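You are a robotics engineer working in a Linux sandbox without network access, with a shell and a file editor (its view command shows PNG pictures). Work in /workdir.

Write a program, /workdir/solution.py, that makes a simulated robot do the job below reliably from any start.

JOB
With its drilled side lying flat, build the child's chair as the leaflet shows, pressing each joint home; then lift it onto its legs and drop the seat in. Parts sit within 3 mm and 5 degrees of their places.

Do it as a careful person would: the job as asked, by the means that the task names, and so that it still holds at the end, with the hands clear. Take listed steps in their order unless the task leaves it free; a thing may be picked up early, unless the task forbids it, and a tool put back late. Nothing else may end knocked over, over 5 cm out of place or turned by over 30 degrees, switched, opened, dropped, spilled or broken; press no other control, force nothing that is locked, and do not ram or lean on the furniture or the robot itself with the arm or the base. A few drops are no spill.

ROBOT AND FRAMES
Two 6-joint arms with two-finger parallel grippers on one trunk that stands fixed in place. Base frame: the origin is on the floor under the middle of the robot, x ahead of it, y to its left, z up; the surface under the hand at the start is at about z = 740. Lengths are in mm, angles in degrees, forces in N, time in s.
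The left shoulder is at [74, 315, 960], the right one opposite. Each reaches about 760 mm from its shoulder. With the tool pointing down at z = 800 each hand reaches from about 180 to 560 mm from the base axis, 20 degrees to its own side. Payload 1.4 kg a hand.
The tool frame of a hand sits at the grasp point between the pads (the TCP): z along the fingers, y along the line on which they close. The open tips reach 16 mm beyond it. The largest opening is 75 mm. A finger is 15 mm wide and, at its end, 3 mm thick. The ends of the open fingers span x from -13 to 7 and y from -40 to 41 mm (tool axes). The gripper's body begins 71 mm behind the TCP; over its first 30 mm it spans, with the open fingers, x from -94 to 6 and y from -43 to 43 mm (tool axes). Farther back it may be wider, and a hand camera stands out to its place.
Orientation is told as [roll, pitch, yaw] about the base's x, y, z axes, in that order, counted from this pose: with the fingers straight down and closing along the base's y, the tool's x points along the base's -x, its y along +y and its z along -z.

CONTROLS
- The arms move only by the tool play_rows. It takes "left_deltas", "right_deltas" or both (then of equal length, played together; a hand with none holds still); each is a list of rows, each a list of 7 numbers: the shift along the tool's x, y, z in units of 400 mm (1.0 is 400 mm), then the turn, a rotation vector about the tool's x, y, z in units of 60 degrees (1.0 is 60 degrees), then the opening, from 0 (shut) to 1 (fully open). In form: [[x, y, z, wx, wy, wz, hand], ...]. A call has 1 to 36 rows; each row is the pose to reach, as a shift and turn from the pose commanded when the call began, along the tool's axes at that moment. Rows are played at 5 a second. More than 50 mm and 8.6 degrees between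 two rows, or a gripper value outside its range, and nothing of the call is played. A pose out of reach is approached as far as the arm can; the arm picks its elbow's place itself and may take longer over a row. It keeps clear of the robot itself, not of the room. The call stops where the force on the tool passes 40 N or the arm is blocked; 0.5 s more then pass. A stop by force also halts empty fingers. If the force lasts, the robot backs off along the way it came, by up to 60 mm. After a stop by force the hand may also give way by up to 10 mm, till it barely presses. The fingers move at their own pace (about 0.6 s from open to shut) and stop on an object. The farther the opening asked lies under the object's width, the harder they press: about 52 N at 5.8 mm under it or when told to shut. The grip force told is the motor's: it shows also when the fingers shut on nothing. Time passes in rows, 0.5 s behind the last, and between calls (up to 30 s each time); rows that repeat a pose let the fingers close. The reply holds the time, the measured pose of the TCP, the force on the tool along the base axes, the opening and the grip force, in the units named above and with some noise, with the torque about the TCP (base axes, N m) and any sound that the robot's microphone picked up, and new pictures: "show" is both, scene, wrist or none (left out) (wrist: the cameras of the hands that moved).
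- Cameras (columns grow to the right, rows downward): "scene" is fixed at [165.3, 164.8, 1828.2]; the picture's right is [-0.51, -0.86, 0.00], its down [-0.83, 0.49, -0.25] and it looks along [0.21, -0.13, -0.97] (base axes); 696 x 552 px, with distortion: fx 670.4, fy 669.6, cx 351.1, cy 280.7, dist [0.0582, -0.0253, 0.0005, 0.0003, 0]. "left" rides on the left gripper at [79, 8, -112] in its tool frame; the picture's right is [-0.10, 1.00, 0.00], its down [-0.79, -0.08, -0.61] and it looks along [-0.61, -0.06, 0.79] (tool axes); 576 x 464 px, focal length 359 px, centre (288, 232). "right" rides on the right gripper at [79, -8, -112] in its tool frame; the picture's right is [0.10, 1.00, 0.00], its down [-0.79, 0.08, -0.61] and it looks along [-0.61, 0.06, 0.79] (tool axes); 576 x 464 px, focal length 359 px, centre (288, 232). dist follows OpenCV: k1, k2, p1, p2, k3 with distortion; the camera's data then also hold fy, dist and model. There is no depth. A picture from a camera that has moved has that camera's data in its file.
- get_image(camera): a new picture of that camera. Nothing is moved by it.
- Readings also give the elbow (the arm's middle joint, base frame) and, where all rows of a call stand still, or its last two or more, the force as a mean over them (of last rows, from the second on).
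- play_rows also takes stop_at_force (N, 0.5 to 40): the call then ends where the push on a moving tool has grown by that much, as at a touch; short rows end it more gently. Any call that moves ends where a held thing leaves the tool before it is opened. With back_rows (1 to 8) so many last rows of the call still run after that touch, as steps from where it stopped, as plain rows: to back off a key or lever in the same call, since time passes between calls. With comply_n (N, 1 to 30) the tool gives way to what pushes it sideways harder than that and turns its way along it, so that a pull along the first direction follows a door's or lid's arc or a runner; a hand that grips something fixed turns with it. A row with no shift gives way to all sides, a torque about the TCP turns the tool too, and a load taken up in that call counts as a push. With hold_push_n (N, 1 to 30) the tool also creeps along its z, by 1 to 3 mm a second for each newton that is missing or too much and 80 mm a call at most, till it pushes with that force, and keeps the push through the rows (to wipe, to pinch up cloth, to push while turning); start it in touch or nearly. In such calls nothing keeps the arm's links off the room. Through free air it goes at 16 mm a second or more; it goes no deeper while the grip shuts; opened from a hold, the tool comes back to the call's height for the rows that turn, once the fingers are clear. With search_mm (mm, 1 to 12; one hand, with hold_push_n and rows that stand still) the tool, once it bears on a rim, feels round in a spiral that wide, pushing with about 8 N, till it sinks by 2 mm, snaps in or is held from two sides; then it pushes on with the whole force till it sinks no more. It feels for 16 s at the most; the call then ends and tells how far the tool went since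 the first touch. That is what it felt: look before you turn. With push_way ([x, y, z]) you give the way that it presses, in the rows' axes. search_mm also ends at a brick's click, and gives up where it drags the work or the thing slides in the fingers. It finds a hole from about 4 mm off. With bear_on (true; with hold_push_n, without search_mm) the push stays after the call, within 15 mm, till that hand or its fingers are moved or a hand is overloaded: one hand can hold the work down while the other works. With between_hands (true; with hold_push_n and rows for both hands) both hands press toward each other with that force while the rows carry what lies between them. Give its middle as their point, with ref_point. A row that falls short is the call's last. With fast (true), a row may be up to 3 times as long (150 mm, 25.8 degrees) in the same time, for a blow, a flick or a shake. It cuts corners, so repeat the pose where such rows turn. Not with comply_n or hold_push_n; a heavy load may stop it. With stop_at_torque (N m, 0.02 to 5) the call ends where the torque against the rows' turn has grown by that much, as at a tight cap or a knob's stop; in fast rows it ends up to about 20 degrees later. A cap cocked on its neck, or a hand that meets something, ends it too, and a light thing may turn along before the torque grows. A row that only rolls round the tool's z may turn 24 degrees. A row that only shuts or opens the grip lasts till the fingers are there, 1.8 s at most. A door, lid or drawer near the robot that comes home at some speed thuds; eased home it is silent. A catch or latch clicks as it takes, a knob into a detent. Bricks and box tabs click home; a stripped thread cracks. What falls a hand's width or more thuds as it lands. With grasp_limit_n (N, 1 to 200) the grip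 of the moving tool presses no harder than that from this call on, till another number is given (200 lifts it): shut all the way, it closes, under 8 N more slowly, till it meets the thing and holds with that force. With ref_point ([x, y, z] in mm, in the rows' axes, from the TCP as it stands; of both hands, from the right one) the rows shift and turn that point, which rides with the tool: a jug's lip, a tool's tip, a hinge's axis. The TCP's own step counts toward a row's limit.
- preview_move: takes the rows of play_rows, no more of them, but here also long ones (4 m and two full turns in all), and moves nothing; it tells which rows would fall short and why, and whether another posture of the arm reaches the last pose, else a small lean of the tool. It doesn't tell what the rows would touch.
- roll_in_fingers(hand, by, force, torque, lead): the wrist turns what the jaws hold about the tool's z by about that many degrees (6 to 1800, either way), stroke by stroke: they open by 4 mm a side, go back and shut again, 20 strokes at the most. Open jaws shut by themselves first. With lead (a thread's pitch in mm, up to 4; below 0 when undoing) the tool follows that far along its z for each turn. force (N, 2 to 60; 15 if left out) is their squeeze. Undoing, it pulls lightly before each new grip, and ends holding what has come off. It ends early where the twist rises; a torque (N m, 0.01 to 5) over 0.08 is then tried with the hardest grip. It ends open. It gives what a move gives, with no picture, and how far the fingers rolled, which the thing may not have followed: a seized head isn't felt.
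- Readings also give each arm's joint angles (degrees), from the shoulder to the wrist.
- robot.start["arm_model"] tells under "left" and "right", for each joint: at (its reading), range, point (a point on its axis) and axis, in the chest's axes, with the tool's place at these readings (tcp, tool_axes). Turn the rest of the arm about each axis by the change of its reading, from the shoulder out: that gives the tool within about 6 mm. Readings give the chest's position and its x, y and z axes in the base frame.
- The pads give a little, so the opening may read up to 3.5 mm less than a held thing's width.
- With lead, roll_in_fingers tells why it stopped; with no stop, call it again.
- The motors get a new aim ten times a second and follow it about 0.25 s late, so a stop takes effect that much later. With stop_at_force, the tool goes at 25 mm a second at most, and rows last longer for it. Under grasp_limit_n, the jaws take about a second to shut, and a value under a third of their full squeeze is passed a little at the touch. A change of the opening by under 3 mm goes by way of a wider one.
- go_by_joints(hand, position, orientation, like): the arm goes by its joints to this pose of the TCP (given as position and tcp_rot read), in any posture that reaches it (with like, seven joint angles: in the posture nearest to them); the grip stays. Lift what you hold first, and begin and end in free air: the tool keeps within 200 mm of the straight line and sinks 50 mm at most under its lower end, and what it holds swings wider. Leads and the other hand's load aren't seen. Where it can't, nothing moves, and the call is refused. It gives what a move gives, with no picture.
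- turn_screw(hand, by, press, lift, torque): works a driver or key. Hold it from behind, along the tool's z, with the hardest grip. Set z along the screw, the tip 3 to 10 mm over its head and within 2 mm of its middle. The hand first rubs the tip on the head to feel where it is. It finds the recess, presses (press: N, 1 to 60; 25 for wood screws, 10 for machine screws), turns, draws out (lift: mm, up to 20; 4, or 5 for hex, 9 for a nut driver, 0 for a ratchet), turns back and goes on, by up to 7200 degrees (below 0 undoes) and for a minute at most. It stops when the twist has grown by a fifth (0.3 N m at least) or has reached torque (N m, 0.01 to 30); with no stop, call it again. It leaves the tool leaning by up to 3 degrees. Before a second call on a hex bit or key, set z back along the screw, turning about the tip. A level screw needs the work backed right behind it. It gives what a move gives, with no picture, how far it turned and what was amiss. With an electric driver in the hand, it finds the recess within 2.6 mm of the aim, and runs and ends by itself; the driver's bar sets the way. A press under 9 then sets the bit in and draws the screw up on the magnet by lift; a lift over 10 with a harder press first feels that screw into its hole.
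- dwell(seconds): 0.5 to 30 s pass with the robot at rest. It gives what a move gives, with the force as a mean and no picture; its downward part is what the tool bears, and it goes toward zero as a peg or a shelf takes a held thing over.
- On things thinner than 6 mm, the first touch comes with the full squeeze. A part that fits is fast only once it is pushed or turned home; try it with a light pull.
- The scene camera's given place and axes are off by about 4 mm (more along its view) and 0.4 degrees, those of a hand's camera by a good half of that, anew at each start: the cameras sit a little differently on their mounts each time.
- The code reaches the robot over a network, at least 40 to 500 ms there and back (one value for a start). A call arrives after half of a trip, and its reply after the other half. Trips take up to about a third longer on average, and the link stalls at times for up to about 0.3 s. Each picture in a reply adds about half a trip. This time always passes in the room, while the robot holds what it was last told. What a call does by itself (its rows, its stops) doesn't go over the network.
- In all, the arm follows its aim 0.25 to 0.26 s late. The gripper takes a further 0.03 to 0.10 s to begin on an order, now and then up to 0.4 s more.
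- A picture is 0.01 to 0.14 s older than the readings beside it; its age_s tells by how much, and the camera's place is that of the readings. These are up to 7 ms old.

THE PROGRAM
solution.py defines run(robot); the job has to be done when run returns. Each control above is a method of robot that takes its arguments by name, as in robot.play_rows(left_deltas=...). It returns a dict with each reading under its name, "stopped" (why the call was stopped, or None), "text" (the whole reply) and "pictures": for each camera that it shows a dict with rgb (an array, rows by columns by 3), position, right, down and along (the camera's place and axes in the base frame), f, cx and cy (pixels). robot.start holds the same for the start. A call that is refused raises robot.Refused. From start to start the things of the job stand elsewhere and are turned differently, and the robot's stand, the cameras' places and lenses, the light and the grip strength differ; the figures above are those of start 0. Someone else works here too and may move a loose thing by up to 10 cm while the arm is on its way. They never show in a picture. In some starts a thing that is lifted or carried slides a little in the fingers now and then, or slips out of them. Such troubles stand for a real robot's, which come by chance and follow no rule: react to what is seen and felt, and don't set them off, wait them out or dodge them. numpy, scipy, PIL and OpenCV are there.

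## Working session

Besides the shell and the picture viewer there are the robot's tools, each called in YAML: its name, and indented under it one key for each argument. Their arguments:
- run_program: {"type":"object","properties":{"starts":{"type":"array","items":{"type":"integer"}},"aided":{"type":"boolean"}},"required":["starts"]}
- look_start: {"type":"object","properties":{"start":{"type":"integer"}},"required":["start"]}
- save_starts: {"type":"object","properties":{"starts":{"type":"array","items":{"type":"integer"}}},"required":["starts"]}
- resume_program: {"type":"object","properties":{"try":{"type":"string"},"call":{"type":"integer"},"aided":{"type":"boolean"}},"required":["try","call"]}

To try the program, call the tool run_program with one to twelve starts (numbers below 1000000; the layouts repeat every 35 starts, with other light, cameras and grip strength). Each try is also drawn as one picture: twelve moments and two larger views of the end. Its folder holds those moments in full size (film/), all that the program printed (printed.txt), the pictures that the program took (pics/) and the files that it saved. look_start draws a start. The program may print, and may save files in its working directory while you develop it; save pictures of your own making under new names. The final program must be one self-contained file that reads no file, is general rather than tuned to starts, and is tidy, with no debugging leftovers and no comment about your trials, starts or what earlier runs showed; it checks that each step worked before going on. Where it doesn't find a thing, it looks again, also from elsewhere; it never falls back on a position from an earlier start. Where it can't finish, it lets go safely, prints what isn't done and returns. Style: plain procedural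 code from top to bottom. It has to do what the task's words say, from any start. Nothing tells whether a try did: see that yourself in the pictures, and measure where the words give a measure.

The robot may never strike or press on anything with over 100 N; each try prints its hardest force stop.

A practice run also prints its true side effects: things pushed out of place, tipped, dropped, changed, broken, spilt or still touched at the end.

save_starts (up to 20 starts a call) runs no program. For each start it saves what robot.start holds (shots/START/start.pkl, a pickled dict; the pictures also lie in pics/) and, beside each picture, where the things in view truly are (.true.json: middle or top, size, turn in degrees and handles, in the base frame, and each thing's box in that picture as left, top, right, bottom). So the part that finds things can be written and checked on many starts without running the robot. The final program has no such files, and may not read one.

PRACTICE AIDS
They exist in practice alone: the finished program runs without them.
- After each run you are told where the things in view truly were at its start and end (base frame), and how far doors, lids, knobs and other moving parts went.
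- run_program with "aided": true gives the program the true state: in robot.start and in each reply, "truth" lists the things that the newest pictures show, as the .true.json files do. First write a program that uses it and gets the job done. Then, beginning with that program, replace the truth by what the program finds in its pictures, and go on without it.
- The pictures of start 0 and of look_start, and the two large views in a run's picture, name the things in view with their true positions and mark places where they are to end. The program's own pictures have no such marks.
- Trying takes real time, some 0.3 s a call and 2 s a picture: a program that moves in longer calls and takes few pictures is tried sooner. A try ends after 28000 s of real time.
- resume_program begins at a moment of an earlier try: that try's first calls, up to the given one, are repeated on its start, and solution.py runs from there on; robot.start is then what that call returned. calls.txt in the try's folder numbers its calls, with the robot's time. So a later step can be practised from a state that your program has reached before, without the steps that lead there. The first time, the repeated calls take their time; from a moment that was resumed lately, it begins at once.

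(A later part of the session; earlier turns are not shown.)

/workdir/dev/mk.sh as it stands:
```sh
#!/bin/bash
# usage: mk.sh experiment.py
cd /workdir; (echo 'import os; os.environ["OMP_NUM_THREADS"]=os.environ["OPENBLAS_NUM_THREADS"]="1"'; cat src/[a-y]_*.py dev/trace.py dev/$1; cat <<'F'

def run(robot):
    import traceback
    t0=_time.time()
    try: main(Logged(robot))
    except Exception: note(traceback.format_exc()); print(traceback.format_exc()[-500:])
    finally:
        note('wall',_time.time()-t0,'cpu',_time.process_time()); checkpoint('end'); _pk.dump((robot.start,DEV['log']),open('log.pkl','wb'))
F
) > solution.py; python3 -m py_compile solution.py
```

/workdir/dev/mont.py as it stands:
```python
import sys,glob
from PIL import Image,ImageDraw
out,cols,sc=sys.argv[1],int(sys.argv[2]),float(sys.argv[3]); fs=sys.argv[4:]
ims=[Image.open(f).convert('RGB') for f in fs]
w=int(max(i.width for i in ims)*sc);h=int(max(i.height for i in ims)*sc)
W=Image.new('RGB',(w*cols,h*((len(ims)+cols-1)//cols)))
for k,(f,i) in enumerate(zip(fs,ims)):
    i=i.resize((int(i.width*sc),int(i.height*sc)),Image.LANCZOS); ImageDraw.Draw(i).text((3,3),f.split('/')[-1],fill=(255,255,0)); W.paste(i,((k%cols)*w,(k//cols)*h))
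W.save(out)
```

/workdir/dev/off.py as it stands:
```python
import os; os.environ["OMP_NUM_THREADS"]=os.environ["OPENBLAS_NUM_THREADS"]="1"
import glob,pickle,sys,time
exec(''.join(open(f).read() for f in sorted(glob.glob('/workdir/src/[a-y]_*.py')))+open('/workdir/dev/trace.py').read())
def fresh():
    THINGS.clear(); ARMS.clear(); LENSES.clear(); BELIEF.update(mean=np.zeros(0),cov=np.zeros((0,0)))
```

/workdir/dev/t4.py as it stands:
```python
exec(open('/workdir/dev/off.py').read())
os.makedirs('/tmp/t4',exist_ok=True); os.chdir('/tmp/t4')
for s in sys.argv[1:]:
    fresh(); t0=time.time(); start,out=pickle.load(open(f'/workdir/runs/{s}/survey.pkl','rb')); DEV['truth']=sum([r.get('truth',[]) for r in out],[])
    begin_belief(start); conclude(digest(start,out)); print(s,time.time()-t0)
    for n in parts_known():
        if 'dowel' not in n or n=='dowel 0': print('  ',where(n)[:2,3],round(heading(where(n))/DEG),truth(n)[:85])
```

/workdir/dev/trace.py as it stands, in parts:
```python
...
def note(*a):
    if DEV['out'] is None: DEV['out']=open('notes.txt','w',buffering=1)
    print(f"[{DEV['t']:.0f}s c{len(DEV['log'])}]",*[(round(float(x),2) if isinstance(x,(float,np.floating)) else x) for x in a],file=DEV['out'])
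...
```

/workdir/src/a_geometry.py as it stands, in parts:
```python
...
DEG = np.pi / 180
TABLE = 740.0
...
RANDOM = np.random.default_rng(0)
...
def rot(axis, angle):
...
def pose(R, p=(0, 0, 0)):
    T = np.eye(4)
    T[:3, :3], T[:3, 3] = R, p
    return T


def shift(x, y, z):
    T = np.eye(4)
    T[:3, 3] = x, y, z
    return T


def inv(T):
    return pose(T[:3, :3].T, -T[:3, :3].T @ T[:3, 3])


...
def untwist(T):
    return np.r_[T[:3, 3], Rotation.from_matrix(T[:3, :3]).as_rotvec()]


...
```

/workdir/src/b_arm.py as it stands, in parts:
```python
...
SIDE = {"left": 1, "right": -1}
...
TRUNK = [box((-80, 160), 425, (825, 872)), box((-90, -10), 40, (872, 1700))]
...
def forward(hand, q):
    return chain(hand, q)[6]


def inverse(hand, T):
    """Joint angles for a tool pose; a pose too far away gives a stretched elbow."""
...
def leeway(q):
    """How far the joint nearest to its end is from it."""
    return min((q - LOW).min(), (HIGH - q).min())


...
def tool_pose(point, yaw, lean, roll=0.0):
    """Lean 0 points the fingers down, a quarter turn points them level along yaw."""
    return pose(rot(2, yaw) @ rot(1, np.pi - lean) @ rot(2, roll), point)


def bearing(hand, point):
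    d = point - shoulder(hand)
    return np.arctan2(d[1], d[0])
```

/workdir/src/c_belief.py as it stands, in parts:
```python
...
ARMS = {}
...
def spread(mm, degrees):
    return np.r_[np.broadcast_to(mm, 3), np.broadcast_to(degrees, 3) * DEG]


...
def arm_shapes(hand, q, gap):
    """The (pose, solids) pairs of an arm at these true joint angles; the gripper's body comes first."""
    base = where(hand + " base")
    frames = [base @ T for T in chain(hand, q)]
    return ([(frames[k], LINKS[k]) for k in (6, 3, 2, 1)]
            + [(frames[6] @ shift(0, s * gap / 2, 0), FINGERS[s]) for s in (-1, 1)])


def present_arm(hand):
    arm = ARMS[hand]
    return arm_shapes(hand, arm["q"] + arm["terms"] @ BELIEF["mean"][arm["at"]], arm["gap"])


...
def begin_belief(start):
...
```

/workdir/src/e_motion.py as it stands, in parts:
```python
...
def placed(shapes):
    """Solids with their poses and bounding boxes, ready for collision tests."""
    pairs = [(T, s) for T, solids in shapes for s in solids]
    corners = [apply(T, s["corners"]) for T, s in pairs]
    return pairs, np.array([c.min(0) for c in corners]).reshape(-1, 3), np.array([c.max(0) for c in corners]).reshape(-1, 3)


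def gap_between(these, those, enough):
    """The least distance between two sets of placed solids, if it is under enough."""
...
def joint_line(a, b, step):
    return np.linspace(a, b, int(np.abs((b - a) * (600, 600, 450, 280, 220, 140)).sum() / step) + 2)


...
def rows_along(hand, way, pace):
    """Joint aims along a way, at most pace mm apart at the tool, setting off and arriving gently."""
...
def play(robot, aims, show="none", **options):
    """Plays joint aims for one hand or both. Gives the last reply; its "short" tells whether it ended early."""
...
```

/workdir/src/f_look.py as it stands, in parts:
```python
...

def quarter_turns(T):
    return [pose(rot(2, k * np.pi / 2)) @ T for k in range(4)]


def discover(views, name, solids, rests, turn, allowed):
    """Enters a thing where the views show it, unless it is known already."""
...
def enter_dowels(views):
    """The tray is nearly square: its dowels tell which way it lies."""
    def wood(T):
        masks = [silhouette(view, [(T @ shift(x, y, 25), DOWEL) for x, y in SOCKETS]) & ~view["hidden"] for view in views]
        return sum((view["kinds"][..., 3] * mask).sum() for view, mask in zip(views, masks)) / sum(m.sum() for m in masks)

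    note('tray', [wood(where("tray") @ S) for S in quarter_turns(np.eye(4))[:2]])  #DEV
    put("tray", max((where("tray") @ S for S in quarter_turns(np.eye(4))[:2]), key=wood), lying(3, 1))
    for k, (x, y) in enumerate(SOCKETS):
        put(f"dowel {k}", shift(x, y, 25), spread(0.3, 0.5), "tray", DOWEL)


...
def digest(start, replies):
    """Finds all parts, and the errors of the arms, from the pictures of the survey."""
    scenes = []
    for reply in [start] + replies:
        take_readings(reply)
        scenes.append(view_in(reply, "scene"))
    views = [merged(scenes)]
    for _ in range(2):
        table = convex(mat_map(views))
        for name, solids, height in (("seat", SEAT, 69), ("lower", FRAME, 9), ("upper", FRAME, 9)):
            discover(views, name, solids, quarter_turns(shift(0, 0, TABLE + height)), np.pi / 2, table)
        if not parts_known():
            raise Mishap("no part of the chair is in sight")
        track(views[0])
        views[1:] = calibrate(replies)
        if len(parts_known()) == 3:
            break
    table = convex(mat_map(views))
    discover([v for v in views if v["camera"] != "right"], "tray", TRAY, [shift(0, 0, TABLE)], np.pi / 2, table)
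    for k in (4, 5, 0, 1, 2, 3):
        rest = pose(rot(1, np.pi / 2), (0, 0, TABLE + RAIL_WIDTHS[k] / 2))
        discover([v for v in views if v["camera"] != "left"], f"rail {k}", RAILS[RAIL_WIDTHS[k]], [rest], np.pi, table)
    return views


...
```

```bash
cd /workdir; cat dev/h1.py dev/e4.py dev/e5.py; ls runs; ls runs/010_start0; cat runs/010_start0/notes.txt | grep -v cand | grep -v view | tail -22; ls shots | head -50
```

```text
def travel(robot,hand,q,show='none'): return move(robot,hand,route(hand,q),show=show)
def see(r,h): return track(make_view(h,r['pictures'][h]))
DB=np.array([.35,.75,.8,.55,.5,.55])*DEG*(1,1,-1,1,-1,1)
def settle(robot,h,q,show='none',n=3,amp=1):
    arm=ARMS[h]
    for k in range(n):
        g=q+arm.setdefault('bias',np.zeros(6))
        r=play(robot,{h:list(rows_along(h,[arm['aim'],g],20))+[g+amp*a*DB for a in [2,-1.7,1.4,-1.1,.8,-.5]]+[g,g]},show=show if k==n-1 else 'none')
        arm['bias']=arm['aim']-arm['q']
        note('settle',forward(h,arm['q'])[:3,3]-forward(h,q)[:3,3],(arm['q']-q)/DEG)
    return r
def line(h,A,B,n):
    v=untwist(inv(A)@B); return [joints_for(h,A@twist(v*t))+ARMS[h]['bias'] for t in np.arange(1,n+1)/n]
def status(h,tag=''):
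    a=ARMS[h]; note(tag,'pos',where(h)[:3,3],'F',a['force'],'gap',a['gap'],'aim-q',(a['aim']-a['q'])/DEG)
exec(open('/workdir/dev/h1.py').read())
def main(robot):
    load_state(open('/workdir/runs/005_start0/state0012.pkl','rb').read()); take_readings(robot.start)
    h='left'; arm=ARMS[h]
    d=min([n for n in THINGS if n.startswith('dowel')],key=lambda n:where(n)[0,3]+where(n)[1,3])
    lean=25*DEG
    def grasp():
        p=apply(where(d),(0,0,12)); return tool_pose(p,bearing(h,p),lean)@shift(0,0,-8)
    arm['opening']=24
    see(travel(robot,h,joints_for(h,shift(0,0,70)@grasp()),'wrist'),h)
    see(settle(robot,h,joints_for(h,shift(0,0,25)@grasp()),'wrist',2),h)
    note(truth(d))
    rows=line(h,shift(0,0,25)@grasp(),grasp(),4); r=play(robot,{h:rows+rows[-1:]*2}); note('err',where(h)[:3,3]-grasp()[:3,3])
    see(settle(robot,h,joints_for(h,grasp()),'wrist',2,.6),h); note('err',where(h)[:3,3]-grasp()[:3,3]); status(h)
    arm['opening']=0
    r=play(robot,{h:[arm['aim']]*4}); status(h,'closed'); note(r['text'])
    attach(d,h); loosen(d,spread((.3,1,.3),1.5),where(h))
    A=where(h); rows=line(h,A,shift(0,0,60)@A,8); r=play(robot,{h:rows+rows[-1:]*2},'wrist'); status(h,'lifted'); see(r,h); note(truth(d)); note(THINGS[d]['T'])
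    checkpoint('held')
    def goal(z):
        p=apply(where('lower'),(*HOLES[0],9+z)); tip=THINGS[d]['T']@shift(0,0,-20)
        T=tool_pose(p,bearing(h,p),lean); a=T[:3,:3]@tip[:3,2]; T[:3,:3]=Rotation.from_rotvec(np.cross(a,UP)).as_matrix()@T[:3,:3]
        T[:3,3]=p-T[:3,:3]@tip[:3,3]; return T
    see(travel(robot,h,joints_for(h,goal(30)),'wrist'),h)
    see(settle(robot,h,joints_for(h,goal(8)),'wrist',2),h); note(truth(d),truth('lower'))
    see(settle(robot,h,joints_for(h,goal(6)),'wrist',1),h)
    def rel():
        M=inv(where('lower'))@where(d); return apply(M,(0,0,-20))-(*HOLES[0],9),M[:2,2]/DEG
    note('rel',*rel(),doubt(d,'lower',apply(where(d),(0,0,-20))))
    checkpoint('above')
    for z in (3,0,-3,-6,-9,-12):
        q=joints_for(h,goal(z))+arm['bias']; r=play(robot,{h:[q]*3},'wrist'); status(h,z); note('rel',*rel()); note(truth(d))
    for F in (5,10,15,20,25,30,35):
        fr=chain(h,arm['q']); q=joints_for(h,goal(rel()[0][2]))+arm['bias']+torques(fr,apply(fr[6]@THINGS[d]['T'],(0,0,-20)),-UP*F)/STIFFNESS
        r=play(robot,{h:list(np.linspace(arm['aim'],q,4)[1:])+[q]*3},'wrist'); status(h,F); note('rel',*rel()); note(truth(d))
        if r['short']: break
    q=arm['q']+arm['bias']; r=play(robot,{h:list(np.linspace(arm['aim'],q,8)[1:])+[q]*3},'wrist'); status(h,'relaxed'); note('rel',*rel()); note(truth(d))
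    attach(d,'lower'); loosen(d,spread(1,2)); arm['opening']=24
    r=play(robot,{h:[arm['aim']]*3}); A=where(h); rows=line(h,A,shift(0,0,50)@A,6); r=play(robot,{h:rows+rows[-1:]*2},'wrist'); see(r,h); note('rel',*rel()); note(truth(d))
exec(open('/workdir/dev/h1.py').read())
def main(robot):
    load_state(open('/workdir/runs/006_start0/state0012.pkl','rb').read()); take_readings(robot.start)
    h='left'; arm=ARMS[h]; d='dowel 0'; lean=25*DEG
    def goal(z):
        p=apply(where('lower'),(*HOLES[0],9+z)); tip=THINGS[d]['T']@shift(0,0,-20)
        T=tool_pose(p,bearing(h,p),lean); a=T[:3,:3]@tip[:3,2]; T[:3,:3]=Rotation.from_rotvec(np.cross(a,UP)).as_matrix()@T[:3,:3]
        T[:3,3]=p-T[:3,:3]@tip[:3,3]; return T
    def rel():
        M=inv(where('lower'))@where(d); return apply(M,(0,0,-20))-(*HOLES[0],9),M[:2,2]/DEG
    def ramp(z0,z1,amps,show='none',F=0):
        n=len(amps); zs=np.interp(np.arange(n),[-1,n*.5],[z0,z1]); fr=chain(h,arm['q']); ff=torques(fr,apply(fr[6]@THINGS[d]['T'],(0,0,-20)),-UP*F)/STIFFNESS
        r=play(robot,{h:[joints_for(h,goal(z))+arm['bias']+ff+a*(-1)**k*DB for k,(z,a) in enumerate(zip(zs,amps))]},show)
        note(z1,F,'rel',*rel(),'F',arm['force'],'lag',(arm['aim']-arm['q']-arm['bias'])/DEG); return r
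    amps=[1.3,1.3,1.3,1.2,1.1,1,.8,0]
    ramp(6,-3,amps); ramp(-3,-15,amps,'wrist'); note(truth(d),truth('lower')[:55])
    def push(F0,F1,n,hold=0):
        fr=chain(h,arm['q']); ff=torques(fr,apply(fr[6]@THINGS[d]['T'],(0,0,-20)),-UP)/STIFFNESS
        r=play(robot,{h:[joints_for(h,goal(-14))+arm['bias']+ff*F for F in list(np.linspace(F0,F1,n))+[F1]*hold]},'wrist'); note('push',F1,*rel(),arm['force'],truth(d)[:60])
    for F in (15,20,25,30,35):
        push(0,F,6,5); push(F,0,6)
        ramp(-14,-4,amps,'wrist',0); note(truth(d),truth('lower')[:55])
        ramp(-4,-15,amps,'wrist',0); note(truth(d),truth('lower')[:55])
003_start0
004_start0
004_start5
005_start0
006_start0
007_start0
008_start0
009_start0
009_start11
009_start15
009_start16
009_start21
009_start24
009_start27
009_start3
009_start30
009_start31
009_start4
009_start8
010_start0
010_start21
010_start27
010_start31
calls.txt
film
film.png
log.pkl
notes.txt
pics
printed.txt
solution.py
state0008.pkl
survey.pkl
v001_scene.jpg
v002_right.jpg
v003_left.jpg
v004_right.jpg
v005_left.jpg
v006_left.jpg
v007_right.jpg
v008_left.jpg
v009_left.jpg
v010_right.jpg
v011_right.jpg
v012_left.jpg
v013_right.jpg
v014_right.jpg
v015_left.jpg
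v016_left.jpg
v017_right.jpg
[34s c8] plugs 0.96 0.0
[34s c8] tray [np.float64(0.6287280610864862), np.float64(0.26777688480434203)]
[34s c8] edge 148.0 [(858, -620), (858, -550), (858, -480), (858, -410), (858, -340), (858, -270), (858, -200), (858, -130), (656, -60), (654, 10), (652, 80), (650, 150), (648, 220), (646, 290), (646, 360), (858, 430)]
[34s c8] [ 575.39 -281.53  809.01] 0 seat: true [575.0, -280.0, 797.0] yaw -90.0 tilt 0 est-true [ 0.39 -1.53 12.01] est yaw 0.0 tilt 0.0
[34s c8] [421.35   1.39 748.98] 3 lower: true [422.0, 3.0, 749.0] yaw -87.0 tilt 0 est-true [-0.65 -1.61 -0.02] est yaw 3.0 tilt 0.0
[34s c8] [375.28 260.78 749.01] 0 no truth
[34s c8] Traceback (most recent call last):
  File "solution.py", line 1212, in run
    try: main(Logged(robot))
         ~~~~^^^^^^^^^^^^^^^
  File "solution.py", line 1206, in main
    if 'dowel' not in n or n=='dowel 0': note(where(n)[:3,3],round(heading(where(n))/DEG),truth(n))
                                                                                          ~~~~~^^^
  File "solution.py", line 1199, in truth
    T=where(name); key={'dowel':'dowel','lower':'left side','upper':'right side','seat':'drop-in'}.get(name.split()[0]) or {36:'pine',18:'thin',48:'wide'}[RAIL_WIDTHS[int(name[-1])]]
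                                                                                                                                                                       ~~~^^^^^^^^^^
ValueError: invalid literal for int() with base 10: 'y'

[34s c8] wall 126.11 cpu 39.72
[34s c8] CHECKPOINT end
0
1
10
11
12
13
14
15
16
17
18
19
2
20
21
22
23
24
25
26
27
28
29
3
30
31
32
33
34
4
5
6
7
8
9
```

View /workdir/start0/pics/000_scene.png

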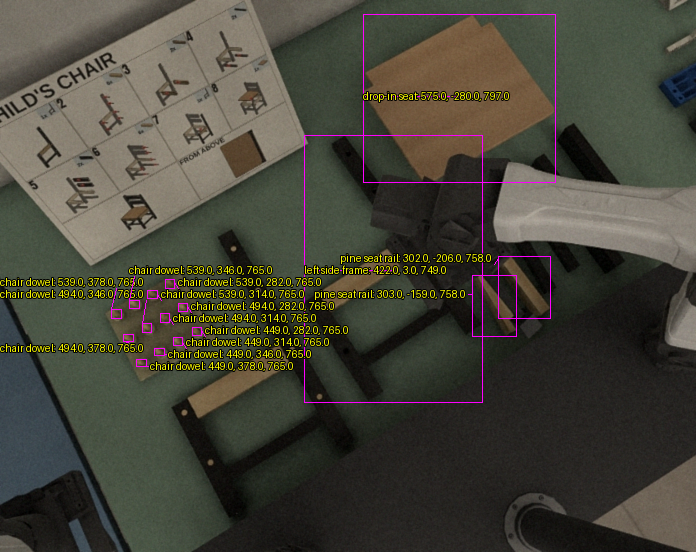

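```bash
cd /workdir; ls runs/010_start0/pics | head -60; ls v; python3 - <<'E'
import json
d=json.load(open('/workdir/shots/0/pics/000_scene.true.json'))
print(type(d)); 
for t in (d if isinstance(d,list) else d.get('things',d)): 
    if 'dowel' not in t['name']: print(t)
E
```

```text
000_left.json
000_left.png
000_right.json
000_right.png
000_scene.json
000_scene.png
001_left.json
001_left.png
001_right.json
001_right.png
001_scene.json
001_scene.png
002_left.json
002_left.png
002_right.json
002_right.png
002_scene.json
002_scene.png
003_left.json
003_left.png
003_right.json
003_right.png
003_scene.json
003_scene.png
004_left.json
004_left.png
004_right.json
004_right.png
004_scene.json
004_scene.png
005_left.json
005_left.png
005_right.json
005_right.png
005_scene.json
005_scene.png
006_left.json
006_left.png
006_right.json
006_right.png
006_scene.json
006_scene.png
007_left.json
007_left.png
007_right.json
007_right.png
007_scene.json
007_scene.png
008_left.json
008_left.png
008_right.json
008_right.png
008_scene.json
008_scene.png
all.png
leaf.png
m.png
m2.png
sc0.png
sc1.png
sc2.png
sc3.png
sc4.png
sc5.png
<class 'dict'>
{'name': 'left side frame', 'centre': [422.0, 3.0, 749.0], 'size': [220.0, 400.0, 18.0], 'yaw': -87.0, 'tilt': 0, 'foot_top_z': [740.0, 758.0], 'box': [304, 135, 482, 402]}
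{'name': 'drop-in seat', 'centre': [575.0, -280.0, 797.0], 'size': [256.0, 224.0, 23.0], 'yaw': -90.0, 'tilt': 0, 'foot_top_z': [786.0, 809.0], 'box': [363, 14, 555, 182]}
{'name': 'pine seat rail', 'centre': [303.0, -159.0, 758.0], 'size': [18.0, 36.0, 220.0], 'yaw': -93.0, 'tilt': 90, 'foot_top_z': [740.0, 776.0], 'box': [472, 275, 516, 336]}
{'name': 'pine seat rail', 'centre': [302.0, -206.0, 758.0], 'size': [18.0, 36.0, 220.0], 'yaw': -87.0, 'tilt': 90, 'foot_top_z': [740.0, 776.0], 'box': [498, 256, 550, 318]}
```

```bash
cd /workdir; python3 dev/mont.py v/m.png 4 0.7 runs/010_start0/pics/*right.png
```

```text
(no output)
```

View /workdir/v/m.png

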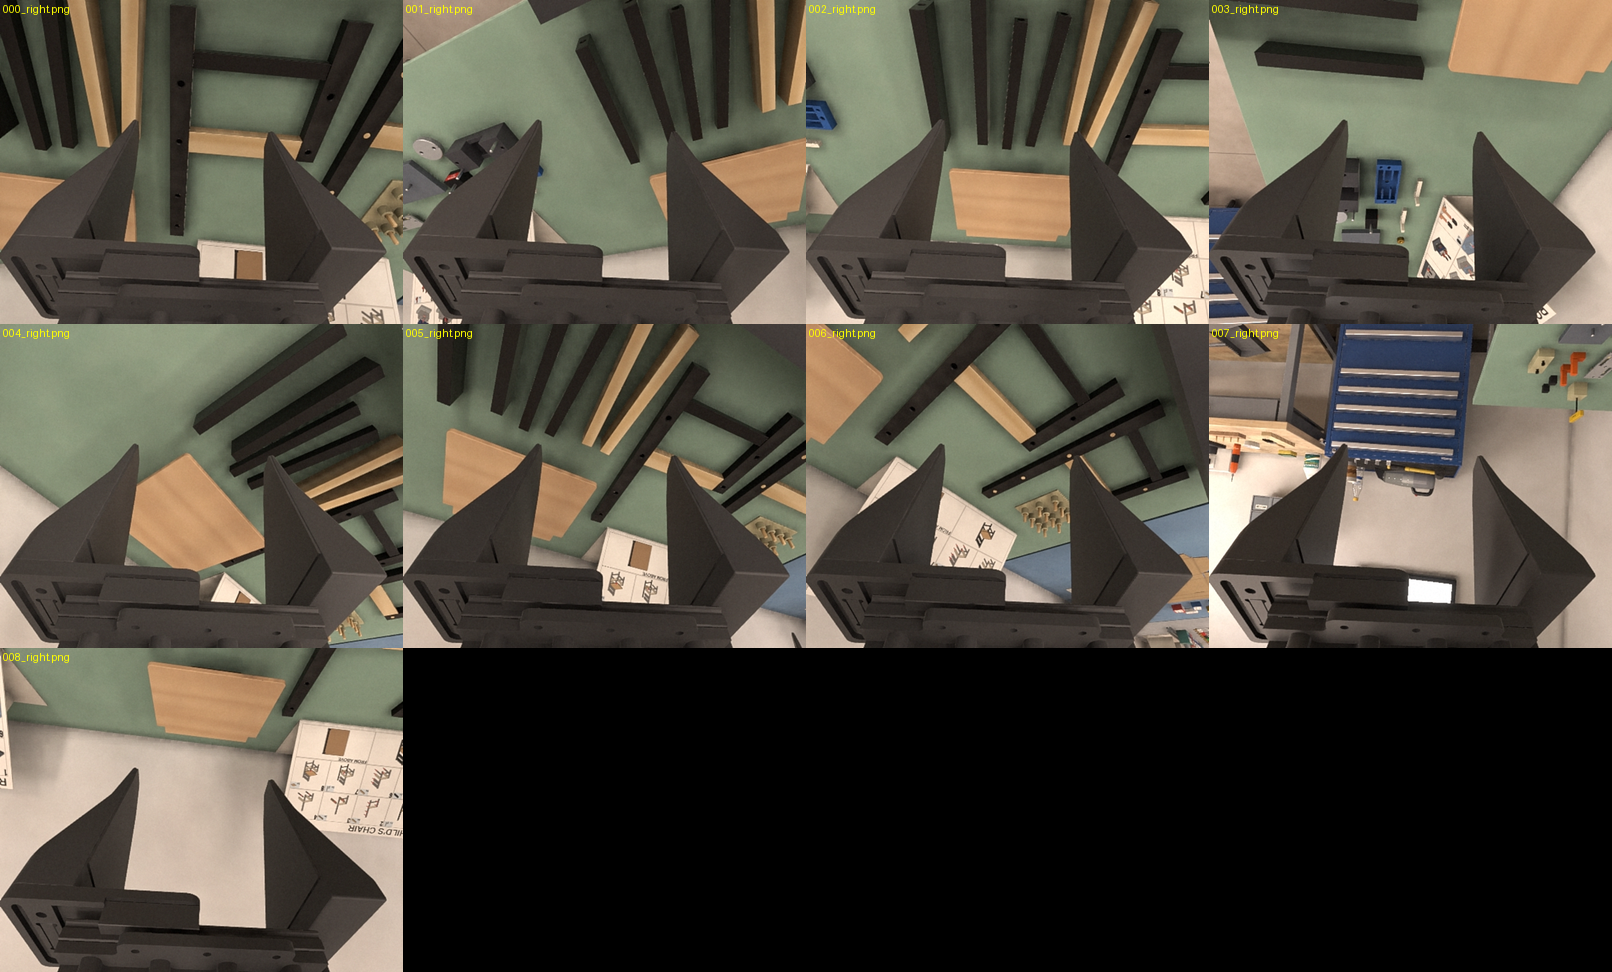

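View /workdir/v/leaf.png

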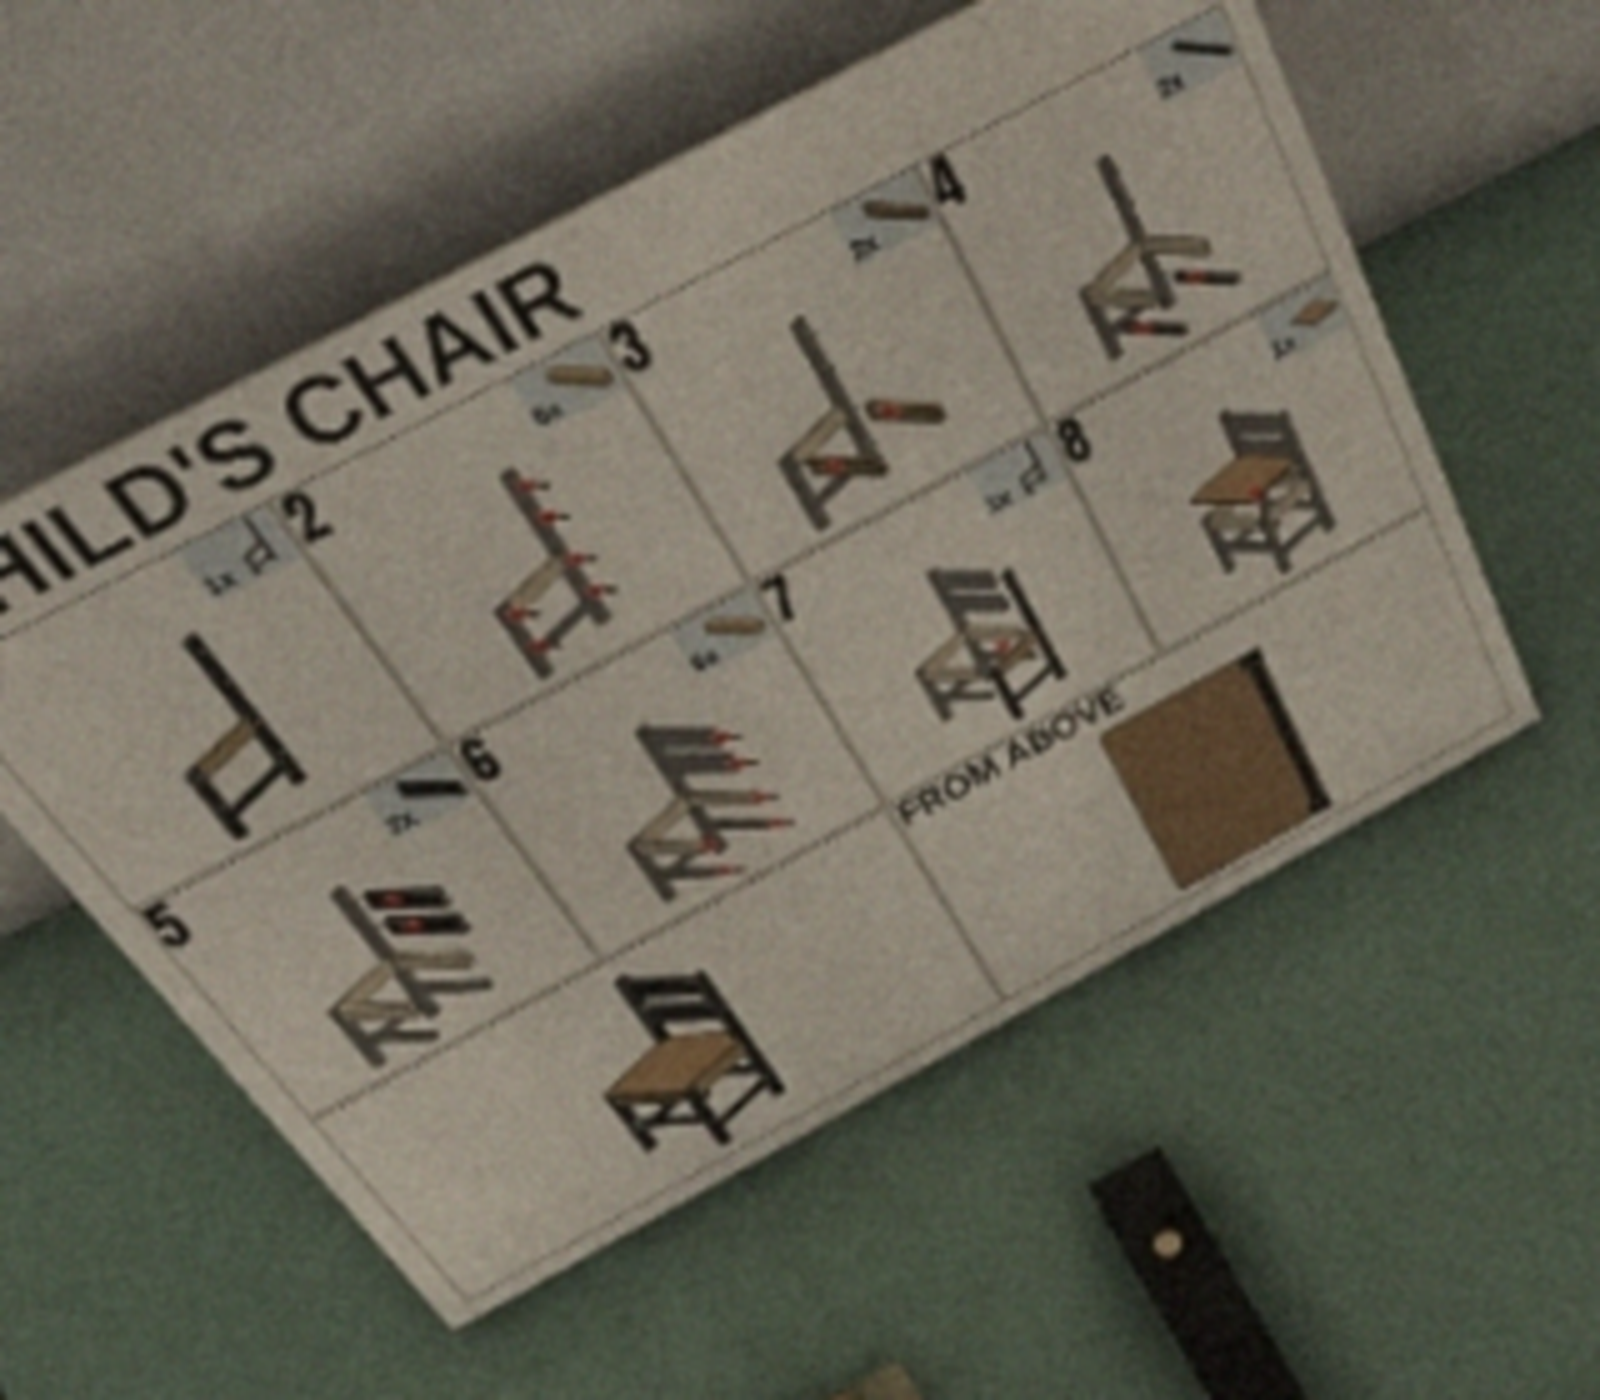

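```bash
cd /workdir; grep -l preview dev/*.py; cat dev/e2.py | head -40; grep -h -i "short\|reach" runs/*/notes.txt runs/*/printed.txt | cut -c1-400 | sort | uniq | head -12; cat runs/010_start0/printed.txt | head -20; cat dev/l2.py
```

```text
dev/e1.py
def run(robot):
  try:
    for h in SIDE:
        T=read_pose(robot.start,h); T[:3,:3]=DOWN; CMD[h]=T
    log('start',robot.start)
    for h in SIDE:
        T=PARK[h]
        r=robot.go_by_joints(hand=h,position=list(T[:3,3]),orientation=list(Rotation.from_matrix(T[:3,:3]@DOWN).as_euler('xyz',degrees=True)))
        CMD[h]=T; log('gbj',r)
    log('img',robot.get_image(camera='scene'))
    c=np.array(thing(robot.start,'left side')[0]['centre'])
    rng=np.random.default_rng(1)
    for h in SIDE:
        n=0
        while n<24:
            tg=c+(-60,0,0)+(np.array((0,250,0)) if h=='left' and n%2 else 0)+rng.normal(size=3)*(20,20,0)
            az=np.degrees(np.arctan2(tg[1]-300*SIDE[h],tg[0]-60))
            T=tool((0,0,0),az+rng.uniform(-60,60),rng.uniform(-20,45),rng.uniform(-110,110))
            T[:3,3]=tg-T[:3,:3]@(np.array((79,0,-112))+rng.uniform(230,380)*np.array((-.37,0,.93)))
            low=min((T@np.array([*p,1]))[2] for p in [(0,40,16),(0,-40,16),(100,0,-112),(-94,43,-71),(-94,-43,-71)])
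            if margin(h,T)<4 or low<815 or (T@(100,0,-112,1))[0]<200 or T[0,3]<230: continue
            r=go(robot,**{h:T}); n+=1
            if 'reach' in r['text']: print(r['text'][-300:]); break
        # stiffness: press on the mat
        p=c+(100,30,60); az=np.degrees(np.arctan2(p[1]-300*SIDE[h],p[0]-60))
        T=tool(p,az,35); go(robot,g=0,**{h:T})
        for k in range(14):
            T=CMD[h].copy(); T[2,3]-=40 if k==0 else 8
            r=go(robot,g=0,show='wrist' if k%2 else None,**{h:T})
            print(h,T[2,3],r[h+'_position'],r[h+'_force'],r['stopped'])
            if abs(r[h+'_force'][2])>28 or r['stopped']: break
        T=CMD[h].copy(); T[2,3]=880;go(robot,g=0,**{h:T})
        go(robot,show=None,**{h:PARK[h]})
  finally:
    pickle.dump(LOG,open('log.pkl','wb'))
[18s c3]    >> left hand out of reach, approached as far as the arm can: row 11 (row 11: the arm would meet the robot's body; short by 14.0 mm and 3.0 degrees)
unreachable left [640. 250. 920.]
unreachable left [660. 120. 940.]
unreachable right [330.   0. 930.]
unreachable right [400.   0. 860.]
unreachable right [620.  50. 900.]
{'stopped': None, 'text': 'every row is in reach', 'every row is in reach': '', 'truth': [{'name': 'left side frame', 'centre': [422.0, 3.0, 749.0], 'size': [220.0, 400.0, 18.0], 'yaw': -87.0, 'tilt': 0, 'foot_top_z': [740.0, 758.0]}, {'name': 'chair dowel', 'centre': [449.0, 378.0, 765.0], 'size': [8.0, 8.0, 40.0], 'yaw': -90.0, 'tilt': 0, 'foot_top_z': [745.0, 785.0]}, {'name': 'chair dowel', 'c
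{'stopped': None, 'text': 'left hand would fall short: row 1 (row 1: joint 4 at its end (1 is at the shoulder); short by 322.0 mm and 0.0 degrees; no clear posture reaches the last pose from here)', 'left hand would fall short': 'row 1 (row 1: joint 4 at its end (1 is at the shoulder); short by 322.0 mm and 0.0 degrees; no clear posture reaches the last pose from here)', 'truth': [{'name': 'left s
                             ~~~~~^^^
  File "solution.py", line 1199, in truth
    T=where(name); key={'dowel':'dowel','lower':'left side','upper':'right side','seat':'drop-in'}.get(name.split()[0]) or {36:'pine',18:'thin',48:'wide'}[RAIL_WIDTHS[int(name[-1])]]
                                                                                                                                                                       ~~~^^^^^^^^^^
ValueError: invalid literal for int() with base 10: 'y'

import pickle,sys
exec(open('src/a_geometry.py').read()+open('src/b_arm.py').read()+open('src/c_belief.py').read())
from scipy.optimize import least_squares
np.set_printoptions(precision=2,suppress=True,linewidth=200)
start,log=pickle.load(open(sys.argv[1],'rb'))
for h in SIDE:
    A0=read_pose(start,h); A=np.eye(4); D=[]
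    for k,kw,r in log:
        if h+'_deltas' in kw:
            A=A@twist(np.array(kw[h+'_deltas'][-1][:6])*spread(400,60))
            D.append((A.copy(),inverse(h,read_pose(r,h)),np.array(r.get(h+'_mean force',r[h+'_force'])),np.array(r[h+'_ft_torque'])*1000,[l for l in r['text'].split('\n') if 'reach' in l or 'stopped' in l]))
    cut=[i for i,d in enumerate(D) if d[4]]; print(h,len(D),cut,[D[i][4] for i in cut])
    segs=np.split(np.arange(len(D)),cut)
    for s in segs:
        if len(s)<4: continue
        if D[s[0]][4]: base=forward(h,D[s[0]][1]); ref=inv(D[s[0]][0])
        else: base=A0; ref=np.eye(4)
        def parts(x):
            out=[]
            for i in s:
                A,q,F,T,_=D[i]; fr=chain(h,q); tau=-screws(fr).T@np.r_[F,np.cross(fr[6][:3,3],F)+T]
                out.append(((inverse(h,base@twist(x)@ref@A)-q)/DEG,tau/STIFFNESS/DEG,q/DEG))
            return np.array(out)
        f=lambda x:((parts(x)[:,0]-parts(x)[:,1])*(1,1,1,.3,.3,.6)).ravel()
        x=least_squares(f,np.zeros(6),x_scale=spread(1,.2)).x
        B=base@twist(x); print('cmd0',B[:3,3]-base[:3,3],Rotation.from_matrix(B[:3,:3]@rot(1,np.pi).T).as_euler('xyz',degrees=True),x[3:]/DEG)
        for p in parts(x)[:14]: print(p[0],p[1],p[2].round())
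```

```bash
cd /workdir; python3 - <<'E'
import re
p='src/f_look.py'; s=open(p).read()
s=s.replace('''def quarter_turns(T):
    return [pose(rot(2, k * np.pi / 2)) @ T for k in range(4)]


''','')
s=s.replace('quarter_turns(shift(0, 0, TABLE + height)), np.pi / 2, table)','[S @ shift(0, 0, TABLE + height) for S in turns(8)], np.pi / 4, table)')
s=s.replace('quarter_turns(np.eye(4))[:2]','turns(4)[:2]')
open(p,'w').write(s)
p='src/a_geometry.py'; s=open(p).read()
s=s.replace('''def inv(T):''','''def turns(n):
    """A full turn about z in n equal steps."""
    return [pose(rot(2, 2 * np.pi * k / n)) for k in range(n)]


def inv(T):''')
open(p,'w').write(s)
E
python3 dev/t4.py 010_start21 010_start27 | cut -c1-150
cat > dev/e8.py <<'E'
def main(robot):
    begin_belief(robot.start)
    out=[]
    def go(ql,qr): play(robot,{h:list(rows_along(h,[ARMS[h]['aim'],np.array(q)*DEG],44)) for h,q in zip(SIDE,(ql,qr))})
    go((15,-8,98,78,0,0),(-30,-20,112,80,0,0))
    go((60,-25,85,70,0,0),(-60,-25,85,70,0,0))
    def probe(n,lo,hi,around):
        k=0
        while k<n:
            p=RANDOM.uniform(lo,hi); y,l,r=RANDOM.uniform((-80,-30,-110),(80,100,110))*DEG
            T=tool_pose(p,bearing('left',p)+y,l,r); q=inverse('left',T)
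            if leeway(q)<3*DEG: continue
            sh=arm_shapes('left',q,75); g=[gap_between(placed([s]),around,200) for s in sh]
            if not 0<min(g)<90 or placed(sh)[1][:,2].min()<TABLE: continue
            k+=1
            way=joint_line(ARMS['left']['aim'],q,1e9)[1:]
            v=untwist(inv(forward('left',ARMS['left']['aim']))@T)/spread(400,60)
            try: t=robot.r.preview_move(left_deltas=[v.tolist()+[1]])['text']
            except Exception as e: t='EXC '+str(e)
            out.append((q,ARMS['right']['q'],g,t)); note(q/DEG,np.array(g),t[:170])
    probe(150,(100,-50,760),(350,500,1000),placed([(np.eye(4),TRUNK)]))
    go((60,-25,85,70,0,0),(30,45,95,-50,0,0))
    probe(150,(250,-250,760),(650,200,1050),placed(present_arm('right')))
    _pk.dump(out,open('pv.pkl','wb'))
E
dev/mk.sh e8.py
```

```text
010_start21 43.29174447059631
   [ 570.96 -243.64] 0 seat: true [575.0, -230.0, 797.0] yaw -90.0 tilt 0 est-true [ -4.04 -13.64  12.02] es
   [402.69  57.22] 0 lower: true [405.0, 70.0, 749.0] yaw -89.0 tilt 0 est-true [ -2.31 -12.78  -0.03] est
   [399.75 304.56] -1 upper: true [400.0, 317.0, 749.0] yaw -90.0 tilt 0 est-true [ -0.25 -12.44   0.01] es
   [492.79 365.54] -1 no truth
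   [ 284.44 -388.  ] 162 rail 4: true [293.0, -377.0, 764.0] yaw -108.0 tilt 90 est-true [ -8.56 -11.     0.  
   [ 279.27 -316.  ] 177 rail 5: true [288.0, -304.0, 764.0] yaw -93.0 tilt 90 est-true [ -8.73 -12.     0.  ]
   [308.04 -87.99] -1 rail 0: true [313.0, -76.0, 758.0] yaw -90.0 tilt 90 est-true [ -4.96 -11.99   0.  ] 
   [ 270.39 -155.54] 179 rail 1: true [276.0, -145.0, 758.0] yaw -91.0 tilt 90 est-true [ -5.61 -10.54   0.  ]
   [ 296.15 -265.93] -1 rail 2: true [305.0, -255.0, 749.0] yaw -91.0 tilt 90 est-true [ -8.85 -10.93   0.  ]
   [ 288.55 -224.73] 178 rail 3: true [295.0, -213.0, 749.0] yaw -92.0 tilt 90 est-true [ -6.45 -11.73   0.  ]
   [447.37 317.94] -1 dowel 0: true [449.0, 332.0, 765.0] yaw -90.0 tilt 0 est-true [ -1.63 -14.06   0.  ] 
010_start27 41.68129754066467
   [ 572.5  -332.83] 0 seat: true [575.0, -330.0, 797.0] yaw -90.0 tilt 0 est-true [-2.5  -2.83 12.  ] est y
   [416.93 -57.49] -3 lower: true [420.0, -55.0, 749.0] yaw -93.0 tilt 0 est-true [-3.07 -2.49 -0.  ] est y
   [410.13 200.81] -1 no truth
   [489.8  277.27] 0 no truth
   [ 306.42 -471.7 ] 7 rail 4: true [323.0, -406.0, 764.0] yaw -94.0 tilt 90 est-true [-16.58 -65.7    0.  ]
   [ 318.78 -409.07] 176 rail 5: true [323.0, -406.0, 764.0] yaw -94.0 tilt 90 est-true [-4.22 -3.07  0.  ] es
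   [ 304.35 -253.76] 3 rail 0: true [309.0, -252.0, 758.0] yaw -87.0 tilt 90 est-true [-4.65 -1.76  0.  ] es
   [ 315.75 -206.  ] 0 rail 1: true [319.0, -204.0, 758.0] yaw -89.0 tilt 90 est-true [-3.25 -2.    0.  ] es
   [ 310.99 -297.43] 1 rail 2: true [316.0, -295.0, 749.0] yaw -89.0 tilt 90 est-true [-5.01 -2.43  0.  ] es
   [ 273.94 -348.03] 2 rail 3: true [280.0, -345.0, 749.0] yaw -88.0 tilt 90 est-true [-6.06 -3.03  0.  ] es
   [444.51 229.55] 0 dowel 0: true [449.0, 232.0, 765.0] yaw -90.0 tilt 0 est-true [-4.49 -2.45  0.  ] est
```

run_program:
  starts: [0]
  aided: true

```text
start 0: the program ran to its end; ended at 36 s after 303 calls; force stops 0; side effects: none; picture: runs/011_start0/film.png
truly, at the start (base frame, mm): left side frame middle [422.0, 3.0, 749.0], turned -87.0 degrees; chair dowel middle [449.0, 378.0, 765.0], turned -90.0 degrees; chair dowel middle [449.0, 346.0, 765.0], turned -90.0 degrees; chair dowel middle [449.0, 314.0, 765.0], turned -90.0 degrees; chair dowel middle [449.0, 282.0, 765.0], turned -90.0 degrees; chair dowel middle [494.0, 378.0, 765.0], turned -90.0 degrees; chair dowel middle [494.0, 346.0, 765.0], turned -90.0 degrees; chair dowel middle [494.0, 314.0, 765.0], turned -90.0 degrees; chair dowel middle [494.0, 282.0, 765.0], turned -90.0 degrees; chair dowel middle [539.0, 378.0, 765.0], turned -90.0 degrees; chair dowel middle [539.0, 346.0, 765.0], turned -90.0 degrees; chair dowel middle [539.0, 314.0, 765.0], turned -90.0 degrees; chair dowel middle [539.0, 282.0, 765.0], turned -90.0 degrees; drop-in seat middle [575.0, -280.0, 797.0], turned -90.0 degrees; pine seat rail middle [303.0, -159.0, 758.0], turned -93.0 degrees; pine seat rail middle [302.0, -206.0, 758.0], turned -87.0 degrees
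truly, at the end (base frame, mm): left side frame middle [422.0, 3.0, 749.0], turned -87.0 degrees; chair dowel middle [449.0, 378.0, 765.0], turned -90.0 degrees; chair dowel middle [449.0, 346.0, 765.0], turned -90.0 degrees; chair dowel middle [449.0, 314.0, 765.0], turned -90.0 degrees; chair dowel middle [449.0, 282.0, 765.0], turned -90.0 degrees; chair dowel middle [494.0, 378.0, 765.0], turned -90.0 degrees; chair dowel middle [494.0, 346.0, 765.0], turned -90.0 degrees; chair dowel middle [494.0, 314.0, 765.0], turned -90.0 degrees; chair dowel middle [494.0, 282.0, 765.0], turned -90.0 degrees; chair dowel middle [539.0, 378.0, 765.0], turned -90.0 degrees; chair dowel middle [539.0, 346.0, 765.0], turned -90.0 degrees; chair dowel middle [539.0, 314.0, 765.0], turned -90.0 degrees; chair dowel middle [539.0, 282.0, 765.0], turned -90.0 degrees; drop-in seat middle [575.0, -280.0, 797.0], turned -90.0 degrees; pine seat rail middle [303.0, -159.0, 758.0], turned -93.0 degrees; pine seat rail middle [302.0, -206.0, 758.0], turned -87.0 degrees
```

```bash
cd /workdir; python3 - <<'E'
import pickle,numpy as np,re
np.set_printoptions(precision=0,suppress=True,linewidth=200)
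o=pickle.load(open('runs/011_start0/pv.pkl','rb'))
for part in (o[:150],o[150:]):
    from collections import Counter
    print(Counter(re.sub(r'[\d.]+','',x[3])[:90] for x in part))
    bad=sorted([x for x in part if 'meet' in x[3]],key=lambda x:-min(x[2]))
    for x in bad[:10]: print(np.degrees(x[0]),np.array(x[2]),x[3][40:150])
    print('ok',np.sort([min(x[2]) for x in part if 'every' in x[3]])[:25])
E
```

```text
Counter({'every row is in reach': 113, 'left hand would fall short: row  (row : joint  at its end ( is at the shoulder); short by ': 22, "left hand would fall short: row  (row : the arm would meet the robot's body; short by  mm ": 14, 'left hand would fall short: row  (row : joint ,  at its end ( is at the shoulder); short b': 1})
[-32.  17. 146. -21.  29.  45.] [ 91.  73.  64.  63.  85. 169.] : the arm would meet the robot's body; short by 327.0 mm and 77.0 degrees; another posture of the arm reaches 
[ 10. -36. 141.  78.  -1.  -1.] [124. 188. 195.  67.  43.  44.] : the arm would meet the robot's body; short by 46.0 mm and 10.0 degrees; no clear posture reaches the last po
[-36.   7. 158. -56.  27.   1.] [ 38.  73.  70.  76.  67. 120.] : the arm would meet the robot's body; short by 283.0 mm and 59.0 degrees; another posture of the arm reaches 
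[-49.   9. 137.  -5.  21.  57.] [ 49.  69.  95.  74.  38. 119.] : the arm would meet the robot's body; short by 324.0 mm and 84.0 degrees; another posture of the arm reaches 
[-11. -68. 163.  42.  -3. -21.] [ 25. 124. 180.  55.  44.  28.] : the arm would meet the robot's body; short by 152.0 mm and 22.0 degrees; no clear posture reaches the last p
[ 45. -40. 145.  71. -17. -89.] [ 81. 164.  96.  65.  23.  20.] : the arm would meet the robot's body; short by 29.0 mm and 8.0 degrees; no clear posture reaches the last pos
[-34.  -3. 171. -48. -18.  21.] [ 20.  45.  73.  82.  67. 130.] : the arm would meet the robot's body; short by 250.0 mm and 48.0 degrees; another posture of the arm reaches 
[-29.   0. 147.  34.  -0. -20.] [20. 74. 95. 87. 17. 29.] : the arm would meet the robot's body; short by 191.0 mm and 33.0 degrees; another posture of the arm reaches 
[ 79.  28. 129.  48.  10. -78.] [ 21.  66. 119.  53.  65.  10.] : the arm would meet the robot's body; short by 55.0 mm and 17.0 degrees; no clear posture reaches the last po
[-71.   9. 141.   3. -57.  13.] [ 9. 46. 87. 73. 33. 77.] : the arm would meet the robot's body; short by 288.0 mm and 62.0 degrees; another posture of the arm reaches 
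ok [ 1.  1.  8. 11. 14. 15. 15. 15. 15. 17. 18. 18. 18. 21. 21. 22. 24. 24. 26. 27. 27. 27. 28. 28. 28.]
Counter({'every row is in reach': 116, 'left hand would fall short: row  (row : joint  at its end ( is at the shoulder); short by ': 20, "left hand would fall short: row  (row : the arm would meet the robot's body; short by  mm ": 10, 'left hand would fall short: row  (row : the arm would meet the other arm; short by  mm and': 3, 'left hand would fall short: row  (row : joint ,  at its end ( is at the shoulder); short b': 1})
[-28.  34. 136. -37.  51.  -6.] [ 78.  76. 154. 187.  98.  95.] : the arm would meet the robot's body; short by 299.0 mm and 59.0 degrees; another posture of the arm reaches 
[-64.  11. 143. -10. -50. -14.] [ 96.  76. 151. 200.  97. 103.] : the arm would meet the robot's body; short by 44.0 mm and 6.0 degrees; no clear posture reaches the last pos
[-44.  31. 150. -60.  -5.  45.] [ 73.  93. 190. 189. 109.  91.] : the arm would meet the robot's body; short by 379.0 mm and 77.0 degrees; another posture of the arm reaches 
[-45.  50. 137. -74.  29. -87.] [ 64.  78. 129. 128.  58. 126.] : the arm would meet the robot's body; short by 40.0 mm and 6.0 degrees; no clear posture reaches the last pos
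[-63.  42. 130. -51. -28. -69.] [ 57.  61. 149. 161.  58. 105.] : the arm would meet the robot's body; short by 141.0 mm and 13.0 degrees; no clear posture reaches the last p
[-59.  44. 141. -81. -20. -60.] [ 65.  97. 164. 155.  52.  91.] : the arm would meet the robot's body; short by 131.0 mm and 16.0 degrees; no clear posture reaches the last p
[-58.  31. 115.  31.  -1.  44.] [ 73.  38.  68. 200. 133. 101.] : the arm would meet the robot's body; short by 304.0 mm and 78.0 degrees; another posture of the arm reaches 
[-74.  48.  97.  53. -70. -72.] [ 71.  33.  58. 129.  92.  93.] : the arm would meet the robot's body; short by 148.0 mm and 15.0 degrees; no clear posture reaches the last p
[-63.   6.  94.  46.   6.  41.] [ 18.  30. 131. 200.  60.  24.] : the arm would meet the other arm; short by 20.0 mm and 5.0 degrees; no clear posture reaches the last pose f
[-51.  53. 112. -49.  35. -48.] [ 57.   7.  92. 135.  43.  63.] : the arm would meet the robot's body; short by 130.0 mm and 19.0 degrees; another posture of the arm reaches 
ok [ 0.  1.  1.  3.  4.  5.  5.  5.  8.  8.  9.  9. 10. 11. 11. 12. 12. 12. 13. 14. 14. 15. 15. 17. 17.]
```

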